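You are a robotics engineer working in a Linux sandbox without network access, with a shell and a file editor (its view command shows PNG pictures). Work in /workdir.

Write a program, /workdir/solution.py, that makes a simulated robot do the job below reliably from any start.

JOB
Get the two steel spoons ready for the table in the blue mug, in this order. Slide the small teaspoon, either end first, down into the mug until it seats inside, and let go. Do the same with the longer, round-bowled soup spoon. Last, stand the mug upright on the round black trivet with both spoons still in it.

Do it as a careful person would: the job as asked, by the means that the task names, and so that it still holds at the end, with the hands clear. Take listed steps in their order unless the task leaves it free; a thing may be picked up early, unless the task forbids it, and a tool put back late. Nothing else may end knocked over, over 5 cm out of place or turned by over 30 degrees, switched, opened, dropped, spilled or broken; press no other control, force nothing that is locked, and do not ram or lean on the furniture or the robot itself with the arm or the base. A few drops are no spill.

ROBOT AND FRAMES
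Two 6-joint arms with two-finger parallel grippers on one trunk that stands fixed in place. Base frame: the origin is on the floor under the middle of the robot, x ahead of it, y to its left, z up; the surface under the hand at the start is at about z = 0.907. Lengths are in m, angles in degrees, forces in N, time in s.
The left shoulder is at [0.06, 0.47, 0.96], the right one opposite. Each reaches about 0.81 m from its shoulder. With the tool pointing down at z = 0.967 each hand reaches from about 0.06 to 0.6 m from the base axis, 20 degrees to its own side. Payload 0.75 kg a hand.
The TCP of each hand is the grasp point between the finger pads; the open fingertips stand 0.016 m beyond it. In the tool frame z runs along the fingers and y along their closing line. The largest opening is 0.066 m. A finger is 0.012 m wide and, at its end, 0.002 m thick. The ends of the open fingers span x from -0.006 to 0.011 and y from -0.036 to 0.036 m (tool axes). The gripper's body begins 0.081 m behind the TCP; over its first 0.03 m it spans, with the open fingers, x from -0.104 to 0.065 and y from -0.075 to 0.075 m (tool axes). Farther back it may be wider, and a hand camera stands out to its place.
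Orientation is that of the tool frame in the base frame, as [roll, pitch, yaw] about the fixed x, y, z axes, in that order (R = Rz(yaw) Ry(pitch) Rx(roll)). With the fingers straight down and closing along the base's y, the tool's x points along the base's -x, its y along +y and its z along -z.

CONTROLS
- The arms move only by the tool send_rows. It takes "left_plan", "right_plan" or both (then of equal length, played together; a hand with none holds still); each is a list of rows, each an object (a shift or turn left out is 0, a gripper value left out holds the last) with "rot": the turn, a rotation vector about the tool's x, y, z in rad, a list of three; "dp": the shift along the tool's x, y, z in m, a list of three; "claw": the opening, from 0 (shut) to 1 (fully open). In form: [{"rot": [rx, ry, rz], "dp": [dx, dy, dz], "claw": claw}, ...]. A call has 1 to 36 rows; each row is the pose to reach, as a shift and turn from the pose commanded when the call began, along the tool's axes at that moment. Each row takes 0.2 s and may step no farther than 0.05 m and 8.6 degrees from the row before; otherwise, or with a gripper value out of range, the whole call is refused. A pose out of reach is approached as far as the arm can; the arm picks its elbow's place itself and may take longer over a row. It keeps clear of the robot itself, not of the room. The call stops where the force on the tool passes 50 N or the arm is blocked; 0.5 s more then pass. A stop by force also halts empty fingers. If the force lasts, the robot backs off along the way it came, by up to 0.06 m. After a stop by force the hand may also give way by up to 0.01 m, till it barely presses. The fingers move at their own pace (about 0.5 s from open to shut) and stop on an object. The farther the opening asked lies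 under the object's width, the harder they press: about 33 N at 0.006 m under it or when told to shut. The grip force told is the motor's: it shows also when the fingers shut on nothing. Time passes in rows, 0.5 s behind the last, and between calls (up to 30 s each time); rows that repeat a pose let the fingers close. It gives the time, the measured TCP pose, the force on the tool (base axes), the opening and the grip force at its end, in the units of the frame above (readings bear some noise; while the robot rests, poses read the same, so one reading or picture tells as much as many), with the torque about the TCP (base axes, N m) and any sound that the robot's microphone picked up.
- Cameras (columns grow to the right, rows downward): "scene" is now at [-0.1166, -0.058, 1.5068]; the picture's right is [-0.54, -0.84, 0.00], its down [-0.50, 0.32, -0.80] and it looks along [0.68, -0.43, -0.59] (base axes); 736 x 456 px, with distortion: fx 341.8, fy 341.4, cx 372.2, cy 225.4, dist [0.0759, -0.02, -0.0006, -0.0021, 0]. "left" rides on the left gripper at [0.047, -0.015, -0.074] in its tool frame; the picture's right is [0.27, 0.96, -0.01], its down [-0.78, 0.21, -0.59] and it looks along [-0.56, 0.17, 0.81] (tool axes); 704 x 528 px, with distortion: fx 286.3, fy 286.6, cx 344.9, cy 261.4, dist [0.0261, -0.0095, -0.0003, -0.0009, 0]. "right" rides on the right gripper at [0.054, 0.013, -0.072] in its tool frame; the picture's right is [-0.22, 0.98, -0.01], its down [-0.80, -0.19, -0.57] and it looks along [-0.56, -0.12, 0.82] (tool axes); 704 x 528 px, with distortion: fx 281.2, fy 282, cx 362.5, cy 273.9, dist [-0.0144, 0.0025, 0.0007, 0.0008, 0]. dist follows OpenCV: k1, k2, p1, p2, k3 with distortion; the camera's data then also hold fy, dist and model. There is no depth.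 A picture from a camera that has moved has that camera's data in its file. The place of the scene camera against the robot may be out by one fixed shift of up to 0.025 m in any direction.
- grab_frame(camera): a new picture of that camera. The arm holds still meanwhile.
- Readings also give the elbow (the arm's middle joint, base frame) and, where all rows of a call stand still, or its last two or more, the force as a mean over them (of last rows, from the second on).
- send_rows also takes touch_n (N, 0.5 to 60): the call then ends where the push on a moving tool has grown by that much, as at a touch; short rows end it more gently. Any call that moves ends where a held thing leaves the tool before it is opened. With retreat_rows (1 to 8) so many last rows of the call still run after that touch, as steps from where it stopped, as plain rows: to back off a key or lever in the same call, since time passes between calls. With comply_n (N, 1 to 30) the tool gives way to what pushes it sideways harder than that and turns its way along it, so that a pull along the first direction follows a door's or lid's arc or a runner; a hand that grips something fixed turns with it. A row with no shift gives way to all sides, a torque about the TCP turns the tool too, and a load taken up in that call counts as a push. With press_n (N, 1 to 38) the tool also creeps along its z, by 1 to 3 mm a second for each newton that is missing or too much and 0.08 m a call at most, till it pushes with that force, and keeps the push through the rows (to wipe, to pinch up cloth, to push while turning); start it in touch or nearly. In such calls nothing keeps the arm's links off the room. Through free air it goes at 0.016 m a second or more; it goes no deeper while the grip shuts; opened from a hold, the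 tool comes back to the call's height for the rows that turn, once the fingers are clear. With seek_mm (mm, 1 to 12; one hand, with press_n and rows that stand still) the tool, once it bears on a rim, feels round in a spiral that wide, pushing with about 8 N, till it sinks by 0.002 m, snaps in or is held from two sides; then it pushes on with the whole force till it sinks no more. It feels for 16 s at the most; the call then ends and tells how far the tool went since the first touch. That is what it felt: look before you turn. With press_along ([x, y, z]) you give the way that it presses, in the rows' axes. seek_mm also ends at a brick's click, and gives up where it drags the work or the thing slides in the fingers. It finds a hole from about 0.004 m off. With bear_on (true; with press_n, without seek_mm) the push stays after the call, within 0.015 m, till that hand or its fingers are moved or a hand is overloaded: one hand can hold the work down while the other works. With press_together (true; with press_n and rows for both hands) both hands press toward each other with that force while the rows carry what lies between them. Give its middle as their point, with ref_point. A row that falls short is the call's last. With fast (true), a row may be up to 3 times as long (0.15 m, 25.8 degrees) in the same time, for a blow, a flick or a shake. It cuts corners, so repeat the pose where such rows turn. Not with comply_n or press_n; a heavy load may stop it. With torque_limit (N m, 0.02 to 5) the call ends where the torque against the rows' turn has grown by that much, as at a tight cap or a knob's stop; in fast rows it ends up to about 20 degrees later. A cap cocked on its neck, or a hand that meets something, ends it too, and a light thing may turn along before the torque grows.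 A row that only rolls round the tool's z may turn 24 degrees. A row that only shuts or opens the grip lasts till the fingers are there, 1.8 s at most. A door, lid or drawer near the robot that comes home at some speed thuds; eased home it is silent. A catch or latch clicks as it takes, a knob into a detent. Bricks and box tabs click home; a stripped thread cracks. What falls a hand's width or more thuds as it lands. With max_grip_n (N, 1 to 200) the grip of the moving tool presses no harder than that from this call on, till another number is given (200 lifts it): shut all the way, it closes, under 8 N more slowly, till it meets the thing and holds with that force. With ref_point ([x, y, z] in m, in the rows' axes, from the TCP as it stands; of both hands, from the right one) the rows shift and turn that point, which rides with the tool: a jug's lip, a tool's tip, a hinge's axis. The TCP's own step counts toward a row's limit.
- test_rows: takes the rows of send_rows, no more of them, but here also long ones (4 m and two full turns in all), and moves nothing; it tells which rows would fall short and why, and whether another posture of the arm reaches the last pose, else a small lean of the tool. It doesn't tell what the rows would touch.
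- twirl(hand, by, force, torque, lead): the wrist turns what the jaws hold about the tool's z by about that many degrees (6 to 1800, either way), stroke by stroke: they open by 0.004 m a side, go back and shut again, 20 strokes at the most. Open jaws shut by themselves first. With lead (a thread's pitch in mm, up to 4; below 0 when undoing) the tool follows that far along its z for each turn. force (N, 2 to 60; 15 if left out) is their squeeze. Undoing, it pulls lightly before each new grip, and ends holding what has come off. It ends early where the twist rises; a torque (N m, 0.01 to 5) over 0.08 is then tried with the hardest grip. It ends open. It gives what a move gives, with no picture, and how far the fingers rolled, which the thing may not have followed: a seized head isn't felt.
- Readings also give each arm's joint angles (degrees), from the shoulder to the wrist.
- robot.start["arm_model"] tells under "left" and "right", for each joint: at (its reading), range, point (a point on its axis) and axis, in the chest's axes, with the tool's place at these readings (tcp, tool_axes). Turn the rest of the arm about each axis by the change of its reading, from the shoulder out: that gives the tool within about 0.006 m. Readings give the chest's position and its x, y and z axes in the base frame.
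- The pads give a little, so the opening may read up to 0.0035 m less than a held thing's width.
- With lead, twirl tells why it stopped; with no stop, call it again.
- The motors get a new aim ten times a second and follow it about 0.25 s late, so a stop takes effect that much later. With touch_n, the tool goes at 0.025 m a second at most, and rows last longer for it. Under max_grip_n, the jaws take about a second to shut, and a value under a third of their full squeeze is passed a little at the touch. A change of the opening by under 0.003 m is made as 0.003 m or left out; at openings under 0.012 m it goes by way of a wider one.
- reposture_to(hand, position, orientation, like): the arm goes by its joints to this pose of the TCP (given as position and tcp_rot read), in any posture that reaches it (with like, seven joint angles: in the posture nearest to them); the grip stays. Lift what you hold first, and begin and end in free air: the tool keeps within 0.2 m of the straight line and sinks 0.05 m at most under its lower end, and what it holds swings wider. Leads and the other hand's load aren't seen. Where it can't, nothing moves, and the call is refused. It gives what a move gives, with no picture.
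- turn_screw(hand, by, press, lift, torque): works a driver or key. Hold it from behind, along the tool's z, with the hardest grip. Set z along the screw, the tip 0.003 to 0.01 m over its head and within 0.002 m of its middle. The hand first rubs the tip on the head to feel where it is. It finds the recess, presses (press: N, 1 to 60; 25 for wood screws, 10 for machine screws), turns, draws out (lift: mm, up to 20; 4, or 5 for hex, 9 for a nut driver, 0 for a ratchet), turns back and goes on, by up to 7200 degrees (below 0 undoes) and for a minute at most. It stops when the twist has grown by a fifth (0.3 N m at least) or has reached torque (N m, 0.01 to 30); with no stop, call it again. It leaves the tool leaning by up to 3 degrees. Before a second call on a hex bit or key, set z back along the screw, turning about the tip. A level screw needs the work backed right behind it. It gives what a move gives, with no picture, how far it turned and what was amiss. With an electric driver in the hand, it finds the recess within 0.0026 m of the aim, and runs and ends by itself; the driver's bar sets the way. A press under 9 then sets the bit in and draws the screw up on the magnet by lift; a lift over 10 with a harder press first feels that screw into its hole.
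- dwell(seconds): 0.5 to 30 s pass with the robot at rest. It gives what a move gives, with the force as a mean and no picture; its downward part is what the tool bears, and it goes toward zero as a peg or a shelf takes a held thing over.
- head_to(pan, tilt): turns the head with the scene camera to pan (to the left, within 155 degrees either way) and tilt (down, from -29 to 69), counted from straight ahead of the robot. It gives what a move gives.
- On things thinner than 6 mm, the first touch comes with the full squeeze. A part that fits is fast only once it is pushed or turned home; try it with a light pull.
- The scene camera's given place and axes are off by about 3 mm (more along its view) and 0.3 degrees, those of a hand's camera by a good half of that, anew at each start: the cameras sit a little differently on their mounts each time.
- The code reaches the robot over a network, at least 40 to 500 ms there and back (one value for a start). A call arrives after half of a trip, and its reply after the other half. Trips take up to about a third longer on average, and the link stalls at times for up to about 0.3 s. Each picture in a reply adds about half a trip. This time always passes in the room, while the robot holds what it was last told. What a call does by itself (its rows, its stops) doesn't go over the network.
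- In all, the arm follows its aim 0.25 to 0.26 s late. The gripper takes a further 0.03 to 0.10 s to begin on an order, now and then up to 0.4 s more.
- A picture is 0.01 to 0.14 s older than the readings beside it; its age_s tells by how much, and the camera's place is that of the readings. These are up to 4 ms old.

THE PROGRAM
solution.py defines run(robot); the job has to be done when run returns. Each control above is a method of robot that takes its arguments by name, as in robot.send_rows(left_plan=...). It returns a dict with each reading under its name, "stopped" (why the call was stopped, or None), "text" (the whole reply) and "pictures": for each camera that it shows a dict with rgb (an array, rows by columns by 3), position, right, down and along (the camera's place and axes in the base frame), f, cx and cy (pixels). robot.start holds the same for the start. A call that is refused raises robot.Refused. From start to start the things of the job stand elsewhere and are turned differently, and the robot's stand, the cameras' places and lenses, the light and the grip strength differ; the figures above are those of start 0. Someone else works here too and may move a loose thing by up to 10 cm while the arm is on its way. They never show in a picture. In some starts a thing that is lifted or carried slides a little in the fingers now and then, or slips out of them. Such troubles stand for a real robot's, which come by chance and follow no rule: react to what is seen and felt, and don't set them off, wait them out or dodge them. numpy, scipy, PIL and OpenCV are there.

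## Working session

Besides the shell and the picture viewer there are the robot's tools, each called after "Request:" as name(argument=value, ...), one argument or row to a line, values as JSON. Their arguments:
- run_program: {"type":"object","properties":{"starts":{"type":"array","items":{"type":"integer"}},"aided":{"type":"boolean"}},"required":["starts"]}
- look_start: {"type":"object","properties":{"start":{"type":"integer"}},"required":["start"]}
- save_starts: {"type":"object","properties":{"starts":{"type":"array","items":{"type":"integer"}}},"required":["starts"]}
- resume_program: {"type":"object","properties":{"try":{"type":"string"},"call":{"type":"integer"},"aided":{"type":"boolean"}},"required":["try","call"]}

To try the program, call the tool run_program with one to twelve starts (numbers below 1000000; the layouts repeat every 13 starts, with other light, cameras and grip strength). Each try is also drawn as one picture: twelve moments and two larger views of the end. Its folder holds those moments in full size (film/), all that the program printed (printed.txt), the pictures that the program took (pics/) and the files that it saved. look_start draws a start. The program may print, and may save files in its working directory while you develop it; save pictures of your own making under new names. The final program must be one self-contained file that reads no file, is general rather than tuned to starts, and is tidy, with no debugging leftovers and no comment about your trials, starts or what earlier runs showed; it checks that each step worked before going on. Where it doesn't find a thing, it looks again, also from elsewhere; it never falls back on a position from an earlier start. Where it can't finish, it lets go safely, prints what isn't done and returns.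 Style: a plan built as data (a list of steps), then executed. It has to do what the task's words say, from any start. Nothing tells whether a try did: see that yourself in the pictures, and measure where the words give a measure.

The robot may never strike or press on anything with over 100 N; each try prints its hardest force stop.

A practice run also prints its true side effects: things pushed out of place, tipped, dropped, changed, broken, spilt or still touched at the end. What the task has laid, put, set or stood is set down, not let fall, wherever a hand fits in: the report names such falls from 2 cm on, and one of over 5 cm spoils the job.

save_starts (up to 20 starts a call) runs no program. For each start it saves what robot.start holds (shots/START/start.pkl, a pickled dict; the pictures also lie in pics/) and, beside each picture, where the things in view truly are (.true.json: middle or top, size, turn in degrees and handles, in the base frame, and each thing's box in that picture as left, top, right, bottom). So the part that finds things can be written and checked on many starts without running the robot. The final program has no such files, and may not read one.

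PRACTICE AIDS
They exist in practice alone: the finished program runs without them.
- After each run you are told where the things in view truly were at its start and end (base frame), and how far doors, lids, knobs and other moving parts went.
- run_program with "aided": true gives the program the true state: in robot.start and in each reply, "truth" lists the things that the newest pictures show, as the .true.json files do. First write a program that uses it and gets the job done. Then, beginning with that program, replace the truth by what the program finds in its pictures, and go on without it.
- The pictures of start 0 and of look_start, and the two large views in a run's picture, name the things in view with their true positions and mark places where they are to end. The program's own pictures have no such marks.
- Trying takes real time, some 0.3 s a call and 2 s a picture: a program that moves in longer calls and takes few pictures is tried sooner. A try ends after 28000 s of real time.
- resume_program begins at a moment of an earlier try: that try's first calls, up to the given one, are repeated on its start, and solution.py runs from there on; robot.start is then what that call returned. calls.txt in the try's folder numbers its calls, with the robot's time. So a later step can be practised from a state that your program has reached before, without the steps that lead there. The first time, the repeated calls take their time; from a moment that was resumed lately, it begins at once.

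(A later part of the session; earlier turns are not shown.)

```bash
cd /workdir; cat src/60_plan.py
```

```text
# ---------------------------------------------------------------------------------------------- choosing poses and ways

# Balls that cover the hand, as x, y, z in tool axes and a radius.
HAND_BALLS = np.array([[0, 0.018, -0.035, 0.017], [0, -0.018, -0.035, 0.017], [0, 0.028, -0.062, 0.026],
                       [0, -0.028, -0.062, 0.026], [0, 0.047, -0.097, 0.03], [0, -0.047, -0.097, 0.03],
                       [-0.076, 0.018, -0.105, 0.03], [-0.076, -0.018, -0.105, 0.03], [0.048, 0, -0.085, 0.026],
                       [0, 0, -0.14, 0.042], [0, 0, -HAND, 0.045]])
OPEN_JAW_BALLS = np.array([[0, 0.03, 0.005, 0.012], [0, -0.03, 0.005, 0.012], [0, 0.05, -0.055, 0.026], [0, -0.05, -0.055, 0.026]])
TOO_COSTLY = 9.0


def pinch(value, easy, tight):
    """A cost that is 0 while the value is easy, 1 where it is tight, and steep beyond that."""
    excess = np.maximum((value - easy) / (tight - easy), 0)
    return excess**2 + 20 * np.maximum(excess - 1, 0)**2


def cylinder_gap(points, top, radius):
    beside, above = length((points - top)[..., :2]) - radius, points[..., 2] - top[2]
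    return np.hypot(np.maximum(beside, 0), np.maximum(above, 0)) + np.minimum(np.maximum(beside, above), 0)


@dataclass
class Scene:
    """What is known of the counter and the things on it.

    `standing` holds the bearing toward which each spoon in the mug leans, and `kept_free` the bearing of the part of
    the rim that the hand needs to carry the mug. `missed` holds the grips that have just failed to lift a spoon.
    """
    level: float
    mug: Mug
    trivet: Trivet
    counter: Counter
    lying: dict
    standing: dict
    kept_free: float = None
    missed: tuple = ()

    def resting(self, point):
        """The spot of the trivet or the counter under a point."""
        on_trivet = length((point - self.trivet.top)[:2]) < self.trivet.radius
        return at_height(point, self.trivet.top[2] if on_trivet else self.level)

    def mug_gap(self, points):
        """Distance to the mug, its handle and the spoons that stand in it."""
        mug = self.mug
        gaps = [cylinder_gap(points, mug.mouth, mug.radius)]
        gaps += [cylinder_gap(points, mug.mouth + out * mug.radius * heading(mug.handle) - 0.006 * UP, 0.009)
                 for out in (1.2, 1.5, 1.8)]
        gaps += [length(points - point) - 0.008 for kind, lean in self.standing.items() for point in standing_handle(mug, kind, lean)[::2]]
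        return np.min(gaps, axis=0)

    def cost(self, hand, joints, more_balls=np.zeros((0, 4)), with_mug=True):
        """How near these joint angles bring the arm to its limits and to things."""
        place, rot = forward(hand, joints)
        balls = np.vstack([HAND_BALLS, more_balls])
        bend, wrist = elbow(hand, joints)[..., None, :], (place - HAND * rot[..., 2])[..., None, :]
        centres = np.concatenate([carried(place, rot, balls[:, :3]), bend + np.arange(4)[:, None] / 4 * (wrist - bend)], axis=-2)
        radii = np.r_[balls[:, 3], [0.045] * 4]
        margin = np.r_[HAND_BALLS[:, 3] / 0.03, np.full(len(more_balls) + 4, 2.0)]
        gaps = np.minimum(centres[..., 2] - self.level, cylinder_gap(centres, self.trivet.top, self.trivet.radius))
        if with_mug:
            gaps = np.minimum(gaps, self.mug_gap(centres))
        return (pinch(np.minimum(joints - JOINT_MIN, JOINT_MAX - joints), 22 * DEG, 5 * DEG).sum(axis=-1)
                + pinch((gaps - radii) / margin, 0.03, 0.01).max(axis=-1)
                + pinch(self.counter.clutter_gap(centres) - radii, 0.07, 0.025).max(axis=-1))

    def pose_cost(self, hand, place, rot, **options):
        return self.cost(hand, backward(hand, place, rot), **options)

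    def spot_cost(self, places, radius):
        """How crowded these spots of the counter are for a thing of this radius, the mug left aside."""
        gaps = [self.counter.clutter_gap(places), places[..., 0] - self.counter.front,
                length((places - self.trivet.top)[..., :2]) - self.trivet.radius]
        gaps += [length((places - spoon.under(share * spoon.length))[..., :2]) - 0.015
                 for spoon in self.lying.values() for share in np.linspace(0.1, 1, 5)]
        return pinch(np.min(gaps, axis=0) - radius, 0.06, 0.015)


def standing_handle(mug, kind, lean):
    """Points on the part of a spoon that stands out of the mug, when it leans toward the bearing `lean`."""
    across, depth = 1.6 * mug.radius, mug.height - Mug.FLOOR
    inside = np.hypot(across, depth)
    out = np.linspace(0, max(kind.usual_length - inside, 0.02), 7)[:, None] / inside
    return mug.mouth + (mug.radius - Mug.WALL + across * out) * heading(lean)[..., None, :] + depth * out * UP


def route(start, goal, cost):
    """A smooth way between two sets of joint angles, bent so that `cost` stays low along it."""
    share = np.linspace(0, 1, 33)
    waves = np.sin(np.pi * np.outer(share, [1, 2, 3, 4])) / [1, 2, 3, 4]

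    def ways(bends):
        return start + share[:, None] * (goal - start) + waves @ bends.reshape(-1, 4, 6)

    def totals(bends):
        return np.log1p(cost(ways(bends)).mean(axis=1) + 0.15 * (bends**2).sum(axis=1))

    def with_slope(bend):
        values = totals(np.vstack([bend, bend + 1e-4 * np.eye(len(bend))]))
        return values[0], (values[1:] - values[0]) / 1e-4

    if abs(goal - start).max() < 15 * DEG:
        return ways(np.zeros(24))[0]
    guesses = np.random.default_rng(0).standard_normal((150, 24)) * np.linspace(0, 0.4, 150)[:, None]
    way = ways(minimize(with_slope, guesses[totals(guesses).argmin()], jac=True, method="L-BFGS-B", options={"maxfun": 45}).x)[0]
    costs = cost(way)
    if costs.max() > TOO_COSTLY + max(costs[0], costs[-1]):
        raise Trouble("no clear way was found for the arm")
    return way


@dataclass
class SpoonGrip:
    """A hold on a lying spoon's handle, `back` from its tip.

    The tool tilts toward the bowl by `tilt`, is rolled by `roll` (none or half a turn) and is turned by `skew`
    against the handle. As they shut, the jaws straighten out the skew that they came in with.
    """
    hand: str
    back: float
    tilt: float
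    roll: float
    skew: float = 0.0

    @property
    def axes(self):
        """The tool's axes in those of the spoon: x toward the bowl, z up as it lay."""
        return tool_axes(self.skew, self.tilt, self.roll)

    def offset(self, spoon):
        """From the spoon's tip to the TCP, in the spoon's axes."""
        height = FINGERTIP * np.cos(self.tilt) + 0.008 * abs(np.sin(self.tilt))
        behind = (height - spoon.length * spoon.kind.rise(self.back / spoon.length)) * np.tan(self.tilt)
        return np.stack(np.broadcast_arrays(-self.back - behind * np.cos(self.skew), -behind * np.sin(self.skew), height), axis=-1)

    def in_hand(self, spoon, points):
        """Points of the spoon, given in its own axes as shares of its length, in the tool's axes."""
        return (spoon.length * points - self.offset(spoon)[..., None, :]) @ self.axes

    def on_counter(self, spoon):
        axes = turn("z", spoon.yaw)
        return spoon.tip + rotated(axes, self.offset(spoon)), axes @ self.axes

    def at_mug(self, spoon, mug, lean, slant):
        """The TCP's places high over the mug, just over its mouth and with the spoon seated, and the tool's axes.

        The spoon's handle is `slant` from upright, toward the bearing `lean`.
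        """
        axes = turn("z", lean + np.pi) @ turn("y", np.pi / 2 - slant)
        tip_rise = spoon.length * spoon.kind.rise(0)
        to_tcp = rotated(axes, self.offset(spoon) - tip_rise * UP)
        span = (np.tan(slant) * (mug.height - Mug.FLOOR) + tip_rise)[..., None] * heading(lean)
        tips = [mug.mouth + 0.055 * UP - 0.15 * span, mug.mouth + 0.018 * UP - 0.15 * span, mug.foot + Mug.FLOOR * UP - 0.45 * span]
        return [tip + to_tcp for tip in tips], axes @ self.axes


def hover_over(place, rot, height):
    """The place `height` above a grip, on the way that the hand comes in by."""
    return place + height * (UP - 0.5 * rot[..., 2] * [1, 1, 0])


def cheapest(costs, *choices):
    best = np.argmin(costs)
    return (costs[best], *(choice[best] for choice in choices))


def choose_insertion(scene, spoon, grip):
    """The cost, lean and slant of the best way to put a spoon held like this into the mug, beside any that is in it."""
    leans, slants = every_mix(np.arange(-180, 180, 10) * DEG, np.array([8, 15, 22]) * DEG)
    places, rot = grip.at_mug(spoon, scene.mug, leans, slants)
    costs = np.max([scene.pose_cost(grip.hand, place, rot) for place in places], axis=0)
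    if scene.kept_free is not None:
        costs += np.minimum(pinch(abs(wrapped(leans - scene.kept_free)), 115 * DEG, 75 * DEG), 4)
    for taken in scene.standing.values():
        costs += np.minimum(pinch(abs(wrapped(leans - taken)), 60 * DEG, 30 * DEG), 1.5)
    return cheapest(costs + 0.3 * pinch(slants, 22 * DEG, 8 * DEG), leans, slants)


def insertion_cost(scene, spoon, hand):
    """How hard it is for this hand to put the spoon into the mug, given a good grip."""
    return min(choose_insertion(scene, spoon, SpoonGrip(hand, 0.7 * spoon.length, tilt * DEG, 0.0))[0] for tilt in (10, 20, 30))


def grip_cost(scene, spoon, grip):
    place, rot = grip.on_counter(spoon)
    repeat = sum(np.exp(-((grip.back - miss.back) / 0.008)**2 - ((grip.tilt - miss.tilt) / (20 * DEG))**2) for miss in scene.missed)
    return np.max([scene.pose_cost(grip.hand, hover_over(place, rot, height), rot) for height in (0, 0.05)], axis=0) + repeat


def choose_spoon_grip(scene, spoon):
    """The cost and grip that serve best to take the spoon and to put it into the mug.

    The grip is where the handle arches clear of the counter, and far enough back to keep the hand out of the mug.
    """
    skews = np.arange(-20, 21, 5) * DEG
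    options = []
    for share in (0.61, 0.64, 0.67, 0.7, 0.73):
        for hand, tilt, roll in zip(*every_mix(list(SIDE), np.arange(-10, 41, 10) * DEG, [0, np.pi])):
            grip = SpoonGrip(str(hand), share * spoon.length, tilt, roll)
            cost, skew = cheapest(grip_cost(scene, spoon, replace(grip, skew=skews)) + (skews / (12 * DEG))**2, skews)
            cost += pinch(spoon.length * spoon.kind.rise(share), 0.007, 0.005) + pinch(grip.back, 0.105, 0.135)
            cost += pinch(abs(tilt), 20 * DEG, 40 * DEG) + 0.1 * roll
            cost += choose_insertion(scene, spoon, grip)[0] if cost < TOO_COSTLY else TOO_COSTLY
            options.append((cost, replace(grip, skew=skew)))
    return min(options, key=lambda option: option[0])


def choose_fetching_grip(scene, spoon):
    """The cost and grip that serve best just to take the spoon, however it then sits in the hand."""
    options = []
    for hand, share in zip(*every_mix(list(SIDE), [0.45, 0.6])):
        tilts, rolls, skews = every_mix(np.arange(-60, 61, 5) * DEG, [0, np.pi], np.arange(-45, 46, 5) * DEG)
        costs = grip_cost(scene, spoon, SpoonGrip(str(hand), share * spoon.length, tilts, rolls, skews))
        cost, *angles = cheapest(costs + (skews / (25 * DEG))**2 + pinch(abs(tilts), 25 * DEG, 55 * DEG), tilts, rolls, skews)
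        options.append((cost + 1.5 * pinch(share, 0.45, 0.6), SpoonGrip(str(hand), share * spoon.length, *angles)))
    return min(options, key=lambda option: option[0])


def choose_lay_down(scene, spoon, grip):
    """The held spoon as it would best lie on the counter to be taken anew."""
    spots = level_grid((scene.counter.front + 0.06, -0.5), (0.65, 0.5), 0.03, scene.level).reshape(-1, 3)
    which, yaws = every_mix(np.arange(len(spots)), spoon.yaw + np.arange(-90, 91, 22.5) * DEG)
    laid = replace(spoon, tip=spots[which] + spoon.length / 2 * heading(yaws), yaw=yaws)
    costs = grip_cost(scene, laid, grip) + 2 * length(laid.middle - spoon.middle) + 0.1 * (yaws - spoon.yaw)**2
    costs += np.min([grip_cost(scene, laid, SpoonGrip(hand, 0.7 * spoon.length, 20 * DEG, 0.0)) + insertion_cost(scene, spoon, hand)
                     for hand in SIDE], axis=0)
    for point in (laid.tip, laid.middle, laid.under(spoon.length)):
        costs += scene.spot_cost(point, 0.02) + pinch(scene.mug_gap(point), 0.09, 0.04)
    _, tip, yaw = cheapest(costs, laid.tip, yaws)
    return replace(spoon, tip=tip, yaw=yaw)


@dataclass
class MugGrip:
    """A hold on the mug's rim, on the left (`side` 1) or right (-1) as seen along the tool's `azimuth`.

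    `sag` is how far the mug has slid down in the fingers since the hand's camera took `first_view` of it.
    """
    hand: str
    azimuth: float
    tilt: float
    side: float
    sag: float = 0.0
    first_view: View = None

    def pose(self, mug, swing=0.0):
        """The tool's pose on the mug, when both are turned by `swing`."""
        azimuth, tilt, side = self.azimuth + swing, np.asarray(self.tilt)[..., None], np.asarray(self.side)[..., None]
        depth = np.interp(tilt, np.array([30, 45, 55]) * DEG, [0.02, 0.016, 0.012])
        rot = tool_axes(azimuth, self.tilt)
        tips = (mug.mouth + side * (mug.radius - Mug.WALL / 2) * heading(azimuth + np.pi / 2)
                + depth * (0.65 * np.tan(tilt) * heading(azimuth) - UP))
        return tips - FINGERTIP * rot[..., 2] + self.sag * UP, rot


def stretch_cost(hand, place, rot):
    """How straight the arm is when it lifts the mug from a pose; a straight arm reads its own friction as a large force."""
    return np.minimum(pinch(backward(hand, place + 0.025 * UP, rot)[..., 2], 53 * DEG, 42 * DEG), 5)


def choose_set_down(scene, grip, feet, extra_costs):
    """The cost, foot place and swing of the best way to set the held mug down at one of these places."""
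    which, swings = every_mix(np.arange(len(feet)), np.arange(-120, 121, 10) * DEG)
    mug, feet = scene.mug, feet[which]
    place, rot = grip.pose(replace(mug, foot=feet), swings)
    handles = feet + 1.7 * mug.radius * heading(mug.handle + swings) + mug.height / 2 * UP
    costs = (scene.pose_cost(grip.hand, place + 0.025 * UP, rot, with_mug=False) + stretch_cost(grip.hand, place, rot)
             + pinch(scene.counter.clutter_gap(handles), 0.06, 0.02) + 0.2 * swings**2 + extra_costs[which])
    return cheapest(costs, feet, swings)


def choose_mug_grip(scene, hand, feet, extra_costs):
    """The cost and grip that serve best to take the mug and to set it down at one of these places."""
    azimuths, sides = every_mix(np.arange(-120, 121, 8) * DEG, [-1, 1])
    crowding = sum(pinch(abs(wrapped(azimuths + sides * np.pi / 2 - taken)), 80 * DEG, 42 * DEG)
                   for taken in [scene.mug.handle, *scene.standing.values()])
    options = []
    for tilt in np.array([20, 30, 38, 43, 47, 50, 54]) * DEG:
        place, rot = MugGrip(hand, azimuths, tilt, sides).pose(scene.mug)
        costs = np.max([scene.pose_cost(hand, hover_over(place, rot, height), rot) for height in (0, 0.045)], axis=0)
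        costs += pinch(tilt, 38 * DEG, 55 * DEG) + stretch_cost(hand, place, rot) + crowding
        for k in np.argsort(costs)[:14]:
            grip = MugGrip(hand, azimuths[k], tilt, sides[k])
            options.append((costs[k] + choose_set_down(scene, grip, feet, extra_costs)[0], grip))
    return min(options, key=lambda option: option[0])


def trivet_places(scene):
    """Places for the mug's foot, from the trivet's middle a little toward the nearer arm, and what each costs."""
    middle, short = scene.trivet.top, np.arange(5) * 0.005
    return middle + short[:, None] * heading(bearing(shoulder(nearer_hand(middle)) - middle)), (short / 0.011)**2


def rim_to_keep_free(scene):
    """The bearing of the part of the rim by which the mug is best carried to the trivet."""
    _, grip = choose_mug_grip(scene, nearer_hand(scene.trivet.top), *trivet_places(scene))
    return grip.azimuth + grip.side * 110 * DEG


def handy_places(scene):
    """Free places of the counter where the mug would be easy to reach for both arms, and what each costs."""
    spots = level_grid((scene.counter.front + 0.07, -0.16), (0.62, 0.16), 0.02, scene.level).reshape(-1, 3)
    costs = scene.spot_cost(spots, 1.6 * scene.mug.radius) + 2 * length(spots - scene.mug.foot)
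    for hand in SIDE:
        costs += pinch(length((spots - shoulder(hand))[:, :2]), 0.56, 0.68)
    best = np.argsort(costs)[:8]
    return spots[best], costs[best]


def looking(hand, swing, reach, height, target, aside=0.0, roll=0.0):
    """Joint angles with the wrist held high and the hand's camera looking past the fingers at the target."""
    wrist = shoulder(hand) + reach * heading(swing) + height * UP
    line = unit(target - wrist)
    rot = tool_axes(bearing(line) + aside, np.arccos(-line[2]), roll) @ turn("y", 12 * DEG)
    return backward(hand, wrist + HAND * rot[:, 2], rot)
```

```bash
cd /workdir; cat src/70_job.py
```

```text
# ---------------------------------------------------------------------------------------------- keeping track of things

ROUGH_LEVEL = 0.907

# Poses to look from: the arm's swing, the wrist's reach and height, and the tool's turn aside and roll, in degrees.
LOOKOUTS = [(-35, 0.22, 0.47, 20, 0), (-35, 0.28, 0.45, 0, 70), (0, 0.12, 0.5, -25, 20), (35, 0.2, 0.48, 0, 70),
            (35, 0.28, 0.45, -20, 0), (30, 0.2, 0.47, 0, -70), (0, 0.3, 0.46, 25, -10), (-25, 0.18, 0.48, 0, -70)]


class Observer:
    """The robot as it looks at the scene.

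    `sightings` holds each camera's view from its resting pose, and the mug as it shows there.
    """

    def __init__(self, robot):
        self.link = Link(robot)
        self.arms = {hand: Arm(self.link, hand) for hand in SIDE}
        self.cameras = {hand: HandCamera(arm) for hand, arm in self.arms.items()}
        self.head_shift = np.zeros(3)
        self.scene = None
        self.sightings = {}

    def look(self, camera):
        if camera in SIDE:
            return self.cameras[camera].look()
        view = View(self.link.call("grab_frame", camera=camera)["pictures"][camera])
        view.place += self.head_shift
        return view

    def rest_joints(self, hand):
        """Out of the way, with the camera on the mug."""
        target = self.scene.mug.mouth if self.scene else np.array([0.5, 0.0, ROUGH_LEVEL])
        return looking(hand, -15 * DEG * SIDE[hand], 0.15, 0.47, target)

    def swing_to(self, hand, joints):
        """Go straight to these joint angles, high over the counter."""
        self.arms[hand].follow(np.linspace(self.arms[hand].joints, joints, 40), 0.2)
        self.link.call("dwell", seconds=0.5)

    def face_mug(self):
        """Turn the head till the mug shows, and then toward the mug."""
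        for pan in (0, -30, 30):
            self.link.call("head_to", pan=pan, tilt=42)
            view = self.look("scene")
            mug = find_mug(view, Mug(ROUGH_LEVEL * UP))
            if mug:
                self.link.call("head_to", pan=float(bearing(mug.foot - view.place - [0, 0.05, 0]) / DEG), tilt=42)
                return mug
        raise Trouble("the blue mug is not to be seen")

    def look_around(self, hand, target):
        """Views of the counter from many poses of one arm, which is calibrated by them."""
        views, mirror = [], -SIDE[hand] * DEG
        ahead = bearing(target - shoulder(hand))
        poses = [looking(hand, ahead + swing * mirror, reach, height, target, aside * mirror, roll * mirror)
                 for swing, reach, height, aside, roll in LOOKOUTS]
        for joints in poses + [self.rest_joints(hand)]:
            self.swing_to(hand, joints)
            views.append(self.look(hand))
        self.cameras[hand].calibrate(views)
        return views

    def survey(self):
        """Look from many sides, and find the counter and everything on it."""
        for hand in SIDE:
            self.swing_to(hand, self.rest_joints(hand))
        mug = self.face_mug()
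        target = np.array([0.68, mug.foot[1] - 0.1, ROUGH_LEVEL + 0.02])
        views = [view for hand in SIDE for view in self.look_around(hand, target)]
        head = self.look("scene")
        mug = measure_mug(views, find_mug(head, mug) or mug)
        by_head = mug and sighted_mug(head, mug, 0.06)
        if not by_head:
            raise Trouble("the cameras do not agree about the mug")
        self.head_shift += mug.foot - by_head.foot
        head.place += mug.foot - by_head.foot
        level = mug.foot[2]
        trivets = list(filter(None, (find_trivet(view, level) for view in views[1::2] + [head])))
        if not trivets:
            raise Trouble("the trivet is not to be seen")
        trivet = Trivet(np.median([seen.top for seen in trivets], axis=0), np.median([seen.radius for seen in trivets]))
        standing = self.scene.standing if self.scene else {}
        spoons = find_spoons(views, level, standing)
        movable = [(mug.foot, 0.1), (trivet.top, trivet.radius + 0.025)]
        movable += [(spoon.middle, spoon.length / 2 + 0.02) for spoon in spoons.values()]
        self.scene = Scene(level, mug, trivet, Counter(views + [head], level, movable), {}, standing)
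        keep('survey', self)  #DEV
        for hand in SIDE:
            self.swing_to(hand, self.rest_joints(hand))
        self.observe(spoons.values())

    def observe(self, also_seen=()):
        """With both arms at rest, see where everything is now."""
        scene, self.sightings = self.scene, {}
        views = {camera: self.look(camera) for camera in ("scene", "right", "left")}
        self.trivet_has_moved(views.values())
        mug = scene.mug
        for reach in (0.45, 0.05):
            sightings = {camera: (view, sighted_mug(view, mug, reach)) for camera, view in views.items()}
            clear = [(view, seen) for view, seen in sightings.values() if seen]
            if not clear:
                return
            mug = replace(mug, foot=scene.resting(clear[0][1].foot))
        mug.handle = 5 * DEG * np.argmax(sum(find_handle(view, seen) for view, seen in clear))
        scene.mug, self.sightings = mug, sightings
        scene.lying = find_spoons(views.values(), scene.level, scene.standing, also_seen)
        note('observe', scene.mug, scene.trivet.top, scene.lying.values())  #DEV
        keep('observe', self, {c: s[1] for c, s in self.sightings.items()})  #DEV

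    def trivet_has_moved(self, views):
        """Follow the trivet by the first of the views that shows it."""
        scene, known = self.scene, self.scene.trivet.top
        seen = next(filter(None, (find_trivet(view, scene.level, known[:2] - 0.12, known[:2] + 0.12) for view in views)), None)
        if not seen or length(seen.top - known) < 0.018:
            return False
        scene.trivet.top = seen.top
        note('trivet moved', seen, known)  #DEV
        return True

    def still_views(self, busy_hand):
        """New views from the cameras that have stood still since they observed the mug."""
        return {camera: self.look(camera) for camera, (_, mug) in self.sightings.items() if mug and camera != busy_hand}

    def mug_has_moved(self, still_views):
        shifts = []
        for camera, view in still_views.items():
            before = self.sightings[camera][1]
            if seen := sighted_mug(view, before, 0.13):
                shifts.append(seen.foot - before.foot)
        note('watch', shifts)  #DEV
        shift = min(shifts, key=length, default=np.zeros(3))
        if length(shift) < 0.004:
            return False
        for mug in [self.scene.mug] + [seen for _, seen in self.sightings.values() if seen]:
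            mug.foot = mug.foot + shift
        return True

    def spoon_has_slipped(self, hand, still_views):
        """See how the spoon that is held over the mug sits in the fingers."""
        arm, watching = self.arms[hand], []
        (spoon, grip), (place, rot) = arm.load, arm.pose
        for camera, view in still_views.items():
            before, mug = self.sightings[camera]
            watching.append((view, new_gleam(before, view, mug), place + mug.foot - self.scene.mug.foot))
        slipped = watching and slipped_grip(spoon, grip, rot, watching)
        arm.load = spoon, slipped or grip
        return bool(slipped)

    def mug_from_close_by(self, hand):
        known = self.scene.mug
        like = replace(known, foot=self.scene.resting(known.foot))
        seen = sighted_mug(self.look(hand), like, 0.13, level_doubt=0.005) or sighted_mug(self.look("scene"), like, 0.13)
        note('follow', seen)  #DEV
        if seen:
            self.scene.mug = seen
        if not seen or length(seen.foot - known.foot) > 0.03:
            raise Trouble("the mug is no longer where it was")
        return seen

    def spoon_from_close_by(self, hand, spoon):
        seen = refit_spoon(self.look(hand), spoon)
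        note('refit', seen)  #DEV
        if seen.likeness < 0.24:
            raise Trouble(f"the {spoon.kind.name} is no longer where it was")
        self.scene.lying[spoon.kind] = seen
        return seen

    def knows_all(self):
        return bool(self.sightings) and all(kind in self.scene.lying or kind in self.scene.standing for kind in SPOONS)

    def mug_is_handy(self):
        """Whether the mug stands well for the hands that fetch the spoons and serve the trivet, or as well as can be."""
        scene = self.scene

        def hinders(spoon):
            in_the_way = scene.mug_gap(spoon.middle) < 0.09 and choose_fetching_grip(scene, spoon)[0] > 6
            return in_the_way or insertion_cost(scene, spoon, nearer_hand(spoon.middle)) > 6

        for_trivet = self.mug_is_on_trivet() or length((scene.mug.foot - shoulder(nearer_hand(scene.trivet.top)))[:2]) < 0.69
        for_spoons = all(not hinders(spoon) or self.spoon_is_handy(kind) for kind, spoon in scene.lying.items())
        return (for_trivet and for_spoons) or length(handy_places(scene)[0] - scene.mug.foot).min() < 0.015

    def spoon_is_handy(self, kind):
        return self.spoon_is_in_mug(kind) or choose_spoon_grip(self.scene, self.scene.lying[kind])[0] < 5.5

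    def spoon_is_in_mug(self, kind):
        return bool(self.sightings) and kind in self.scene.standing and kind not in self.scene.lying

    def mug_is_on_trivet(self):
        return bool(self.sightings) and length(self.scene.mug.foot - self.scene.trivet.top) < 0.032
```

```bash
cd /workdir; cat src/80_act.py src/90_run.py; cat dev/rec.py
```

```text
# ---------------------------------------------------------------------------------------------- handling things

class Worker(Observer):
    """The robot as it handles the spoons and the mug. `mishap` is the trouble that it has yet to recover from."""

    mishap = None

    def has_recovered(self):
        return self.mishap is None

    def travel(self, hand, goal, balls=OPEN_JAW_BALLS, extra_cost=lambda joints: 0, speed=0.15):
        arm = self.arms[hand]
        arm.follow(route(arm.joints, goal, lambda joints: self.scene.cost(hand, joints, balls) + extra_cost(joints)), speed)

    def check_hold(self, hand, name):
        if not 0.0008 < self.arms[hand].opening < 0.013:
            raise Trouble(f"the {name} is not firmly in the fingers")

    def step_back(self):
        """Take the empty hands up and away to their resting poses, and see how things stand."""
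        for hand, arm in sorted(self.arms.items(), key=lambda item: item[1].pose[0][2]):
            if arm.opening < 0.018:
                arm.set_jaws(0.028)
            clear = self.scene.mug.mouth[2] + 0.05 if self.scene.mug_gap(arm.pose[0]) < 0.03 else self.scene.level + 0.07
            if arm.pose[0][2] < clear:
                arm.creep(at_height(arm.pose[0], clear))
            if abs(arm.joints - self.rest_joints(hand)).max() > 5 * DEG:
                self.travel(hand, self.rest_joints(hand), speed=0.2)
            if arm.opening < FULL_OPENING - 0.003:
                arm.set_jaws(FULL_OPENING)
        self.observe()

    def recover(self):
        """After a mishap, set down on the counter whatever a hand may still hold, and step back."""
        for hand, arm in self.arms.items():
            try:
                if arm.load and isinstance(arm.load[0], Mug):
                    self.set_mug_down(hand, handy_places)
                elif arm.load:
                    self.lay_down(hand)
            except Trouble:
                if arm.load:
                    arm.sink(at_height(arm.pose[0], self.scene.level), arm.pose[1], 0, np.inf, 0.004, 8)
                    arm.ease_off(0)
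                    arm.let_go(0.028)
        if self.scene:
            self.step_back()
        self.mishap = None

    # ------------------------------------------------------------------ the spoons

    def pick_up(self, spoon, grip):
        """Feel for the counter on either side of the handle, shut the jaws and lift. Returns the level that was felt."""
        scene, hand, arm = self.scene, grip.hand, self.arms[grip.hand]
        place, rot = grip.on_counter(spoon)
        self.travel(hand, backward(hand, hover_over(place, rot, 0.09), rot))
        spoon = self.spoon_from_close_by(hand, spoon)
        place, rot = grip.on_counter(spoon)
        arm.settle(hover_over(place, rot, 0.04), rot, 0.004)
        spoon = self.spoon_from_close_by(hand, spoon)
        place, rot = grip.on_counter(spoon)
        arm.set_jaws(0.036)
        arm.settle(place + 0.014 * UP, rot, 0.004)
        arm.sink(place, rot, 0.014, 0.01)
        arm.ease_off(7)
        if not -0.014 < arm.pose[0][2] - place[2] < 0.012:
            raise Trouble(f"the fingers did not find the counter beside the {spoon.kind.name}")
        spoon.tip[2] += arm.pose[0][2] - place[2]
        note('level', arm.pose[0][2] - place[2])  #DEV
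        seen = refit_spoon(self.look(hand), spoon)
        note('last', seen)  #DEV
        spoon = seen if seen.likeness > 0.4 else spoon
        scene.missed += (grip,)
        arm.set_jaws(0)
        self.check_hold(hand, spoon.kind.name)
        ahead = (arm.pose[0] - grip.on_counter(spoon)[0]) @ heading(spoon.yaw)
        arm.load = spoon, replace(grip, back=grip.back - ahead, skew=0.0)
        del scene.lying[spoon.kind]
        scene.standing.pop(spoon.kind, None)
        arm.settle(hover_over(*arm.pose, 0.04), rot, 0.01)
        self.check_hold(hand, spoon.kind.name)
        scene.missed = ()
        return spoon.tip[2]

    def carry_spoon(self, hand, place, rot):
        """Carry the held spoon to a pose of the tool, low and over the bare counter."""
        scene, (spoon, grip) = self.scene, self.arms[hand].load
        backs = np.linspace(0.1, 0.95, 5)
        centres = grip.in_hand(spoon, spoon.kind.solid(np.column_stack([backs, 0 * backs])))
        balls = np.column_stack([centres, [0.022, 0.016, 0.012, 0.012, 0.012]])

        def exposure(joints):
            middle = carried(*forward(hand, joints), centres[1:2])[..., 0, :]
            near_edge = np.minimum(pinch(middle[..., 0] - scene.counter.front, 0.09, 0.0), 5)
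            over_trivet = np.exp(-(length((middle - scene.trivet.top)[..., :2]) / (scene.trivet.radius + 0.03))**2)
            return ((middle[..., 2] - scene.level) / 0.2)**2 + 0.3 * near_edge + over_trivet

        self.travel(hand, backward(hand, place, rot), balls, exposure, 0.12)

    def lay_down(self, hand):
        """Lay the held spoon on a free spot of the counter from which it is easy to take."""
        arm = self.arms[hand]
        spoon, grip = arm.load
        grip = replace(grip, tilt=min(grip.tilt, 45 * DEG))
        place, rot = grip.on_counter(choose_lay_down(self.scene, spoon, grip))
        self.carry_spoon(hand, place + 0.04 * UP, rot)
        arm.settle(place + 0.016 * UP, rot, 0.005)
        arm.sink(place, rot, 0.01, 0.012, patience=5)
        arm.ease_off(3)
        arm.let_go(0.036)

    def bring_spoon_near(self, kind):
        cost, grip = choose_fetching_grip(self.scene, self.scene.lying[kind])
        note('fetch', cost, grip)  #DEV
        if cost > 2 * TOO_COSTLY:
            raise Trouble(f"the {kind.name} is out of reach")
        self.pick_up(self.scene.lying[kind], grip)
        self.lay_down(grip.hand)
        self.step_back()

    def hold_over_mug(self, hand):
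        """Bring the held spoon's bowl just over the mug's mouth. Returns its lean and the tool's pose that seats it."""
        arm = self.arms[hand]
        for _ in range(5):
            spoon, grip = arm.load
            cost, lean, slant = choose_insertion(self.scene, spoon, grip)
            note('insertion', cost, lean / DEG, slant / DEG)  #DEV
            if cost > 2 * TOO_COSTLY:
                raise Trouble(f"the mug cannot be reached with the {spoon.kind.name} as it is held")
            (high, over, seated), rot = grip.at_mug(spoon, self.scene.mug, lean, slant)
            self.carry_spoon(hand, high, rot)
            if self.is_lined_up(hand):
                arm.settle(over, rot, 0.003)
                keep('over', self, spoon, grip, lean, slant); self.dev = spoon, grip, lean, slant  #DEV
                if self.is_lined_up(hand):
                    return lean, seated, rot
        raise Trouble("the spoon and the mug do not stay in line")

    def is_lined_up(self, hand):
        """Whether the held spoon and the mug are still as they were taken to be."""
        self.check_hold(hand, self.arms[hand].load[0].kind.name)
        views = self.still_views(hand)
        return not self.mug_has_moved(views) and not self.spoon_has_slipped(hand, views)

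    def lower_into_mug(self, hand, seated, rot):
        """Slide the held spoon down till it meets the mug's floor.

        A spoon that sticks on the way either holds the hand up or shoves the mug aside. Then it is drawn out again.
        """
        arm, mug = self.arms[hand], self.scene.mug
        over, stood = arm.pose[0], mug.foot
        try:
            arm.creep(seated + 0.012 * UP, rot, 0.016)
            arm.sink(seated, rot, 0.006, 0.015)
            arm.ease_off(1)
            self.mug_has_moved(self.still_views(hand))
            if arm.pose[0][2] - seated[2] + 1.4 * length(mug.foot - stood) > 0.025:
                raise Trouble("the spoon does not go down into the mug")
        except Trouble:
            if arm.load:
                arm.settle(over + 0.03 * UP, rot, 0.01)
            raise

    def seat_spoon(self, hand):
        """Seat the held spoon in the mug, let go and step back."""
        arm = self.arms[hand]
        lean, seated, rot = self.hold_over_mug(hand)
        self.lower_into_mug(hand, seated, rot)
        note("seated", arm.pose[0] - seated); keep('seated', self, *self.dev)  #DEV
        self.scene.standing[arm.load[0].kind] = lean
        arm.let_go(0.021)
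        arm.creep(arm.pose[0] - 0.05 * rot[:, 2] + 0.035 * UP, rot)
        self.step_back()

    def put_in_mug(self, kind):
        scene, before = self.scene, self.sightings.values()
        scene.kept_free = rim_to_keep_free(scene)
        spoon = scene.lying[kind]
        cost, grip = choose_spoon_grip(scene, spoon)
        note('grip', cost, grip)  #DEV
        if cost > 1.5 * TOO_COSTLY:
            raise Trouble(f"no grip gets the {kind.name} from where it lies into the mug")
        by_own_camera = self.sightings[grip.hand][1]
        felt_level = self.pick_up(spoon, grip)
        scene.mug.foot = (by_own_camera or scene.mug).foot + (felt_level - scene.level) * UP
        try:
            self.seat_spoon(grip.hand)
        except Trouble as trouble:
            print(f"With the {kind.name} in hand: {trouble}")
            note('TROUBLE', trouble)  #DEV
            self.recover()
        self.check_seated(spoon, before)

    def check_seated(self, spoon, before):
        """See that the spoon's handle now stands out of the mug, or that a spoon let go in it lies nowhere around."""
        kind = spoon.kind
        clearness, lean = find_new_handle(before, self.sightings.values(), 0.85 * spoon.length - self.scene.mug.height + 0.003)
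        note('handle', clearness, lean / DEG)  #DEV
        let_go_at = self.scene.standing.pop(kind, None)
        if kind not in self.scene.lying and (clearness < 0.22 or let_go_at is None):
            self.survey()
        if kind in self.scene.lying or (clearness < 0.3 and let_go_at is None):
            raise Trouble(f"the {kind.name} is not in the mug")
        as_seen = let_go_at is None or (clearness > 0.3 and abs(wrapped(lean - let_go_at)) < 45 * DEG)
        self.scene.standing[kind] = lean if as_seen else let_go_at

    # ------------------------------------------------------------------ the mug

    def take_mug(self, hand, places):
        """Pinch the mug's rim with a grip that also serves to set it down at one of these places."""
        arm = self.arms[hand]
        cost, grip = choose_mug_grip(self.scene, hand, *places(self.scene))
        note('mug grip', cost, grip)  #DEV
        if cost > 2 * TOO_COSTLY:
            raise Trouble("the mug cannot be taken where it stands")
        place, rot = grip.pose(self.scene.mug)
        self.travel(hand, backward(hand, hover_over(place, rot, 0.09), rot))
        place, rot = grip.pose(self.mug_from_close_by(hand))
        arm.settle(hover_over(place, rot, 0.035), rot, 0.003, tries=2)
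        place, rot = grip.pose(self.mug_from_close_by(hand))
        arm.set_jaws(0.028)
        arm.settle(hover_over(place, rot, 0.03), rot, 0.003)
        arm.creep(place, rot, 0.016)
        arm.settle(place, rot, 0.003, tries=2)
        keep('rim', self, grip)  #DEV
        if length(arm.pose[0] - place) > 0.008:
            raise Trouble("the fingers did not get down over the mug's rim")
        arm.set_jaws(0)
        self.check_hold(hand, "mug")
        arm.load = self.scene.mug, replace(grip, first_view=self.look(hand))

    def carry_mug(self, hand, goal, swing):
        """Carry the held mug upright to above a place, low over the counter and the trivet."""
        scene, arm = self.scene, self.arms[hand]
        mug, grip = arm.load
        swung = wrapped(bearing(arm.pose[1][:, 1]) - np.pi / 2 - grip.azimuth)
        start = mug.foot + hover_over(*arm.pose, 0.028) - grip.pose(mug, swung)[0]
        level = scene.level + mug.foot[2] - scene.resting(mug.foot)[2]
        for share in np.linspace(0, 1, int(max(length((goal - start)[:2]) / 0.03, abs(swing - swung) / (12 * DEG))) + 2):
            foot = start + share * (goal - start)
            to_trivet = length((foot - scene.trivet.top)[:2]) - scene.trivet.radius - mug.radius
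            foot[2] = level + 0.028 + np.interp(to_trivet, [0.03, 0.06], [Trivet.HEIGHT, 0])
            place, rot = grip.pose(replace(mug, foot=foot), swung + share * (swing - swung))
            scene.mug = replace(mug, foot=scene.resting(foot))
            arm.settle(place, rot, 0.009 if share < 1 else 0.005, 0.06)
            if arm.opening < 0.002:
                arm.load = None
                raise Trouble("the mug has slipped out of the fingers")
            grip.sag = mug_sag(grip.first_view, self.look(hand), mug)
            note('sag', grip.sag) if grip.sag > 0.005 else None  #DEV

    def set_mug_down(self, hand, places):
        """Stand the held mug at the best of these places."""
        scene, arm = self.scene, self.arms[hand]
        mug, grip = arm.load
        for _ in range(3):
            _, foot, swing = choose_set_down(scene, grip, *places(scene))
            self.carry_mug(hand, foot, swing)
            keep('above', self, grip)  #DEV
            if not self.trivet_has_moved(self.look(camera) for camera in ("scene", *SIDE) if camera != hand):
                break
        place, rot = grip.pose(replace(mug, foot=foot), swing)
        arm.sink(place, rot, 0.025 + grip.sag, 0.018, 0.004, 5)
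        arm.ease_off(0)
        note("down", arm.pose[0] - place); keep('down', self, grip)  #DEV
        arm.let_go(0.028)
        scene.mug = replace(mug, foot=foot, handle=mug.handle + swing)
        scene.standing = {kind: lean + swing for kind, lean in scene.standing.items()}
        arm.creep(hover_over(*arm.pose, 0.035), step=0.008)
        arm.settle(hover_over(place, rot, 0.1), rot, 0.01)

    def move_mug(self, hand, places):
        self.take_mug(hand, places)
        self.set_mug_down(hand, places)
        self.step_back()

    def bring_mug_near(self):
        self.move_mug(nearer_hand(self.scene.mug.foot), handy_places)

    def stand_mug_on_trivet(self):
        self.move_mug(nearer_hand(self.scene.trivet.top), trivet_places)


# ---------------------------------------------------------------------------------------------- the plan

@dataclass
class Step:
    """A goal with its check, the action that reaches it and the tries left. Some steps only ease the ones after them."""
    goal: str
    is_done: callable
    action: callable
    about: tuple = ()
    tries: int = 6
    needed: bool = True


def build_plan():
    plan = [Step("stand back with empty hands", Worker.has_recovered, Worker.recover, tries=20),
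            Step("find the mug, the trivet and both spoons", Worker.knows_all, Worker.survey),
            Step("bring the mug within easy reach", Worker.mug_is_handy, Worker.bring_mug_near, needed=False)]
    for kind in SPOONS:
        plan += [Step(f"lay the {kind.name} ready to hand", Worker.spoon_is_handy, Worker.bring_spoon_near, (kind,), needed=False),
                 Step(f"seat the {kind.name} in the mug", Worker.spoon_is_in_mug, Worker.put_in_mug, (kind,), tries=8)]
    return plan + [Step("stand the mug on the trivet", Worker.mug_is_on_trivet, Worker.stand_mug_on_trivet)]


def execute(plan, worker):
    """Keep trying the first step that is not done, till all are or a needed one has no tries left."""
    while True:
        step = next((step for step in plan if (step.needed or step.tries) and not step.is_done(worker, *step.about)), None)
        if not step or not step.tries:
            return
        step.tries -= 1
        note('STEP', step.goal)  #DEV
        try:
            step.action(worker, *step.about)
        except Trouble as trouble:
            print(f"While trying to {step.goal}: {trouble}")
            note('TROUBLE', trouble)  #DEV
            worker.mishap = trouble


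def run(robot):
    plan, worker = build_plan(), Worker(robot)
    execute(plan, worker)
    undone = [step.goal for step in plan if step.needed and not step.is_done(worker, *step.about)]
    print("Not done: " + "; ".join(undone) if undone else "Both spoons are in the mug, and the mug stands on the trivet.")


# ---- development recorder
import pickle as _pk, traceback as _tb, time as _time
_real_run = run
class _Rec:
    def __init__(s, robot):
        s._r = robot; s.start = robot.start; s.Refused = robot.Refused; s.log = []; s.truth = {}
        s._note('start', {}, robot.start)
    def _note(s, name, kw, r):
        d = {k: v for k, v in r.items() if k not in ('pictures', 'text')}
        d['pictures'] = {c: {k: v for k, v in p.items() if k != 'rgb'} for c, p in r.get('pictures', {}).items()}
        d['tail'] = r.get('text', '').split('head pan')[-1][22:]
        for t in r.get('truth') or []: s.truth[t['name']] = t
        if 'truth' in d: d['truth'] = [t for t in d['truth'] if t['name'] in ('mug', 'trivet', 'teaspoon', 'soup spoon')]
        where = '/'.join(f.name for f in _tb.extract_stack() if f.filename == _real_run.__code__.co_filename and f.name not in ('run', 'call', 'f', '_note', 'send'))
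        s.log.append((name, kw, d, where))
    def __getattr__(s, name):
        def f(**kw):
            r = getattr(s._r, name)(**kw); s._note(name, kw, r); return r
        return f
_REC = None
_NOTES = []
def note(*a):
    import re
    t = ' '.join(str(x) for x in a)
    t = re.sub(r"SpoonKind\(name='(\w+)[^)]*\)", r'\1', t); t = re.sub(r'np\.(float64|int64|float32)|array|dict_values', '', t); t = re.sub(r'(\.\d{3})\d+', r'\1', t)
    _NOTES.append((len(_REC.log), (t,)))
_KEPT = []
def _plain(o):
    import dataclasses, copy
    if dataclasses.is_dataclass(o): return {'_c': type(o).__name__, **{f.name: _plain(getattr(o, f.name)) for f in dataclasses.fields(o) if f.name not in ('counter', 'first_view')}}
    if isinstance(o, dict): return {'_d': [(_plain(k), _plain(v)) for k, v in o.items()]}
    if isinstance(o, tuple): return ()
    return copy.deepcopy(o)
def keep(tag, job, *more):
    _KEPT.append(dict(n=len(_REC.log) - 1, tag=tag, scene=_plain(job.scene), offsets={h: a.offsets.copy() for h, a in job.arms.items()}, shift=job.head_shift.copy(), more=[_plain(m) for m in more]))
def run(robot):
    global _REC
    np.set_printoptions(precision=4, suppress=True, linewidth=200)
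    _REC = _Rec(robot)
    try:
        _real_run(_REC)
    finally:
        _pk.dump(_REC.log, open('log.pkl', 'wb'))
        _pk.dump(_KEPT, open('kept.pkl', 'wb'))
        with open('notes.txt', 'w') as f:
            for n, a in _NOTES: print(n - 1, *a, file=f)
```

```bash
cd /workdir/dev; cat lib.py ed.py t_obs.py feat.py fin.py nt.sh; ls ../runs | tail -20
```

```text
import sys,glob,pickle,os,json,types
sys.path.insert(0,'/workdir/dev')
import numpy as np, cv2
from mont import mont
np.set_printoptions(precision=3,suppress=True,linewidth=200)
def load_src():
    m=types.ModuleType('sol'); sys.modules['sol']=m
    src=''.join(open(f).read() for f in sorted(glob.glob('/workdir/src/*.py')))
    open('/tmp/sol_all.py','w').write(src)
    exec(compile(src,'/tmp/sol_all.py','exec'),m.__dict__); return m
S=load_src()
def load(run):
    """log entries (name,kw,reply,where,readings); pictures get 'file'"""
    L=pickle.load(open(run+'/log.pkl','rb')); files={c:sorted(glob.glob(f'{run}/pics/*_{c}.png'),key=lambda f:int(os.path.basename(f).split('_')[0])) for c in('left','right','scene')}
    out=[]; rd={}
    for name,kw,r,where in L:
        for c,p in r['pictures'].items(): p['file']=files[c].pop(0) if files[c] else None
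        rd={**rd,**r}; out.append((name,kw,r,where,rd))
    return out
def pic(p): return {**p,'rgb':cv2.imread(p['file'])[...,::-1].copy()}
class FakeLink:
    def __init__(s,rd): s.readings=rd
def truth0(st):
    T={t['name']:t for t in json.load(open(f'/workdir/shots/{st%13}/pics/000_scene.true.json'))['things']}
    return T
def mugc(t):
    y=np.radians(t['yaw']); L,W,H=t['size']; c=np.array(t['centre'])-np.array([np.cos(y),np.sin(y),0])*(L-W)/2; c[2]=t['foot_top_z'][0]; return c
def startno(run): return int(run.rstrip('/').split('start')[-1].split('_')[0])
def unplain(o):
    if isinstance(o,dict) and '_c' in o: return getattr(S,o['_c'])(**({'counter':None} if o['_c']=='Scene' else {}),**{k:unplain(v) for k,v in o.items() if k!='_c' and k in getattr(S,o['_c']).__dataclass_fields__}) if o['_c']!='SpoonKind' else {'teaspoon':S.TEASPOON,'soup spoon':S.SOUP_SPOON}[o['name']]
    if isinstance(o,dict) and '_d' in o: return {unplain(k):unplain(v) for k,v in o['_d']}
    return o
class Run:
    def __init__(s,run):
        s.dir=run if run.startswith('/') else '/workdir/runs/'+run; s.name=os.path.basename(s.dir); s.L=load(s.dir)
        try: s.K=pickle.load(open(s.dir+'/kept.pkl','rb'))
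        except Exception: s.K=[]
        for k in s.K: k['scene']=unplain(k['scene']); k['more']=[unplain(m) for m in k['more']]
        s.link=FakeLink(s.L[0][4]); s.link.robot=types.SimpleNamespace(start={'pictures':{c:pic(p) for c,p in s.L[0][2]['pictures'].items()}})
        s.arms={h:S.Arm(s.link,h) for h in S.SIDE}; s.cams={h:S.HandCamera(a) for h,a in s.arms.items()}
        if s.K:
            for h,a in s.arms.items(): a.offsets=s.K[0]['offsets'][h]
    def at(s,n): s.link.readings=s.L[n][4]; return s
    def truth(s,n,name,fresh=False):
        for m in range(n%len(s.L),-1,-1):
            for t in s.L[m][2].get('truth') or []:
                if t['name']==name: return t
            if fresh: return None
    def cam(s,n): return next(iter(s.L[n][2]['pictures']),None)
    def view(s,n):
        s.at(n); c=s.cam(n); p=pic(s.L[n][2]['pictures'][c])
        if c!='scene': return s.cams[c].view_of(p)
        v=S.View(p)
        if s.K: v.place+=s.K[0]['shift']
        return v
    def tags(s,tag): return [k for k in s.K if k['tag']==tag]
    def after(s,n):
        out=[]
        while n+1<len(s.L) and s.L[n+1][0]=='grab_frame': n+=1; out.append(n)
        return out
def runs(*pats): return [Run(r) for p in pats for r in sorted(glob.glob('/workdir/runs/'+p+('' if 'start' in p else '_*')),key=startno) if os.path.exists(r+'/log.pkl')]
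def bgr(v): return (255*(v.rgb[...,::-1]/255)**0.75).astype(np.uint8).copy()
def crop(v,c,half,size=200,im=None,pts=()):
    u=v.pixels(np.array(c,float)); r=half/v.pixel_size(np.array(c,float)); k=2*r/size
    o=cv2.warpAffine(bgr(v) if im is None else im,np.array([[k,0,u[0]-r],[0,k,u[1]-r]]),(size,size),flags=cv2.WARP_INVERSE_MAP|cv2.INTER_CUBIC)
    for P,col in pts:
        for q in (v.pixels(np.array(P).reshape(-1,3))-(u-r))/k: cv2.circle(o,(int(round(q[0])),int(round(q[1]))),1,col,-1)
    return o
def edit(name,*pairs):
    p='/workdir/src/'+name; s=open(p).read()
    for a,b in zip(pairs[::2],pairs[1::2]):
        if isinstance(a,tuple):
            assert s.count(a[0])==1,(s.count(a[0]),a[0]); i=s.index(a[0]); j=s.index(a[1],i+1) if a[1] else len(s); s=s[:i]+b+s[j:]
        else:
            assert s.count(a)==1,(s.count(a),a); s=s.replace(a,b)
    open(p,'w').write(s)
from lib import *
import time
t0=time.time(); N=0; L=[]
for R in runs(*sys.argv[1:]):
    seen=set()
    for k in R.tags('observe'):
        n=k['n']; T={x:R.truth(n,x.name) for x in S.SPOONS}; key=tuple(np.round(np.array([t['centre'] for t in T.values()]).ravel()*100))
        if key in seen: continue
        seen.add(key); N+=1
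        for h,a in R.arms.items(): a.offsets=k['offsets'][h]
        F=S.find_spoons([R.view(m) for m in range(n-2,n+1)],k['scene'].level,[x for x,t in T.items() if 35<t['tilt']<150])
        for kind,t in T.items():
            lying=t['tilt']<35 or t['tilt']>150; s=F.get(kind)
            if not lying:
                if s: print(R.name,n,'FALSE',kind.name,s.middle,round(s.likeness,2),s.kind.face_down)
            elif not s: print(R.name,n,'MISSED',kind.name,t['centre'])
            else:
                e=S.length(s.middle[:2]-t['centre'][:2]); dy=np.degrees(S.wrapped(s.yaw-np.radians(t['yaw']))); L.append(s.likeness)
                if e>0.016 or abs(dy)>5 or s.kind.face_down!=(t['tilt']>150) or s.likeness<0.68: print(R.name,n,'OFF',kind.name,round(e*1000),round(dy),round(s.likeness,2),s.kind.face_down,t['tilt'])
print(N,'observes',np.percentile(L,[0,5,50]),round(time.time()-t0))
from lib import *
from sol import *
cv2.setNumThreads(1)
D=pickle.load(open(f'/tmp/cand_{sys.argv[1]}.pkl','rb')); R=None
for o in D:
    if not R or R.name!=o['run']: R=Run(o['run'])
    for h,a in R.arms.items(): a.offsets=o['offsets'][h]
    F={m:SpoonFinder(R.view(m),o['level'],WORK_LOW,WORK_HIGH,0.0018) for m in range(o['n']-2,o['n']+1)}
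    B={m:f.view.at(bare_counter(f.view,o['level']),f.top.points) for m,f in F.items()}
    for c in o['C']:
        if c['lk']<0.4: continue
        kind=replace(TEASPOON if c['kind']=='teaspoon' else SOUP_SPOON,face_down=c['down']); s=Spoon(kind,c['tip'],c['yaw'],c['L']); f=F[c['m']]
        pose=np.r_[s.under(s.length*kind.bowl_length/2)[:2],s.yaw,s.length]; P=pose[None]
        c['sh0']=f.sharpness(kind,P)[0]
        c['sh']=climbed(lambda p:f.sharpness(kind,p),pose,[0.002,0.002,0.02,0.002],6)[1]
        sides=[f.top.at(B[c['m']],f.points(kind,P,kind.handle(sd,0.13))).mean() for sd in(-1,1)]
        c['bmin']=min(sides); c['bmean']=np.mean(sides); c['bbowl']=f.top.at(B[c['m']],f.points(kind,P,kind.bowl(0.12))).mean()
        c['seen']=f.view.sees(f.points(kind,P,kind.outline())).mean()
        d=f.view.place-s.middle; c['res']=f.view.pixel_size(s.middle)*length(d)/d[2]*1000
        oth=[]
        for m,g in F.items():
            if m!=c['m'] and g.view.sees(g.points(kind,P,kind.outline())).mean()>0.8: oth.append(climbed(lambda p:g.likeness(kind,p)-0.02*(((p-pose)[:,:2]/0.01)**2).sum(axis=1),pose,[0.008,0.008,0.02,0],6)[1])
        c['oth']=oth
pickle.dump(D,open(f'/tmp/feat_{sys.argv[1]}.pkl','wb'))
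from lib import *
# end state: mug offset from the trivet, its tilt and height, the spoons' lowest ends
for R in runs(*sys.argv[1:]):
    m=R.truth(-1,'mug'); tr=R.truth(-1,'trivet'); c=mugc(m); out=f"{R.name} L{startno(R.dir)%13} off {S.length(c[:2]-tr['centre'][:2])*1000:.0f} tilt {m['tilt']} gap {(c[2]-tr['foot_top_z'][1])*1000:.0f}"
    for nm in('teaspoon','soup spoon'):
        t=R.truth(-1,nm); out+=f" | {(t['centre'][2]-t['size'][0]/2*abs(np.sin(np.radians(t['tilt'])))-c[2])*1000:.0f}/{t['tilt']}"
    print(out,'maxtilt',max(t['tilt'] for l in R.L for t in l[2].get('truth') or [] if t['name']=='mug'))
#!/bin/sh
sed -E 's/Spoon\(kind=//g; s/radius=[^,]*, height=[^,]*, //; s/[()]//g; s/  +/ /g; s/likeness/lk/g; s/length/L/g' /workdir/runs/$1/notes.txt | cut -c1-${2:-210}
028_start45
028_start46
028_start47
028_start48
029_start49
029_start50
029_start51
029_start53
029_start55
029_start58
029_start59
029_start63
030_start52
030_start54
030_start56
030_start57
030_start60
030_start61
030_start62
030_start64
```

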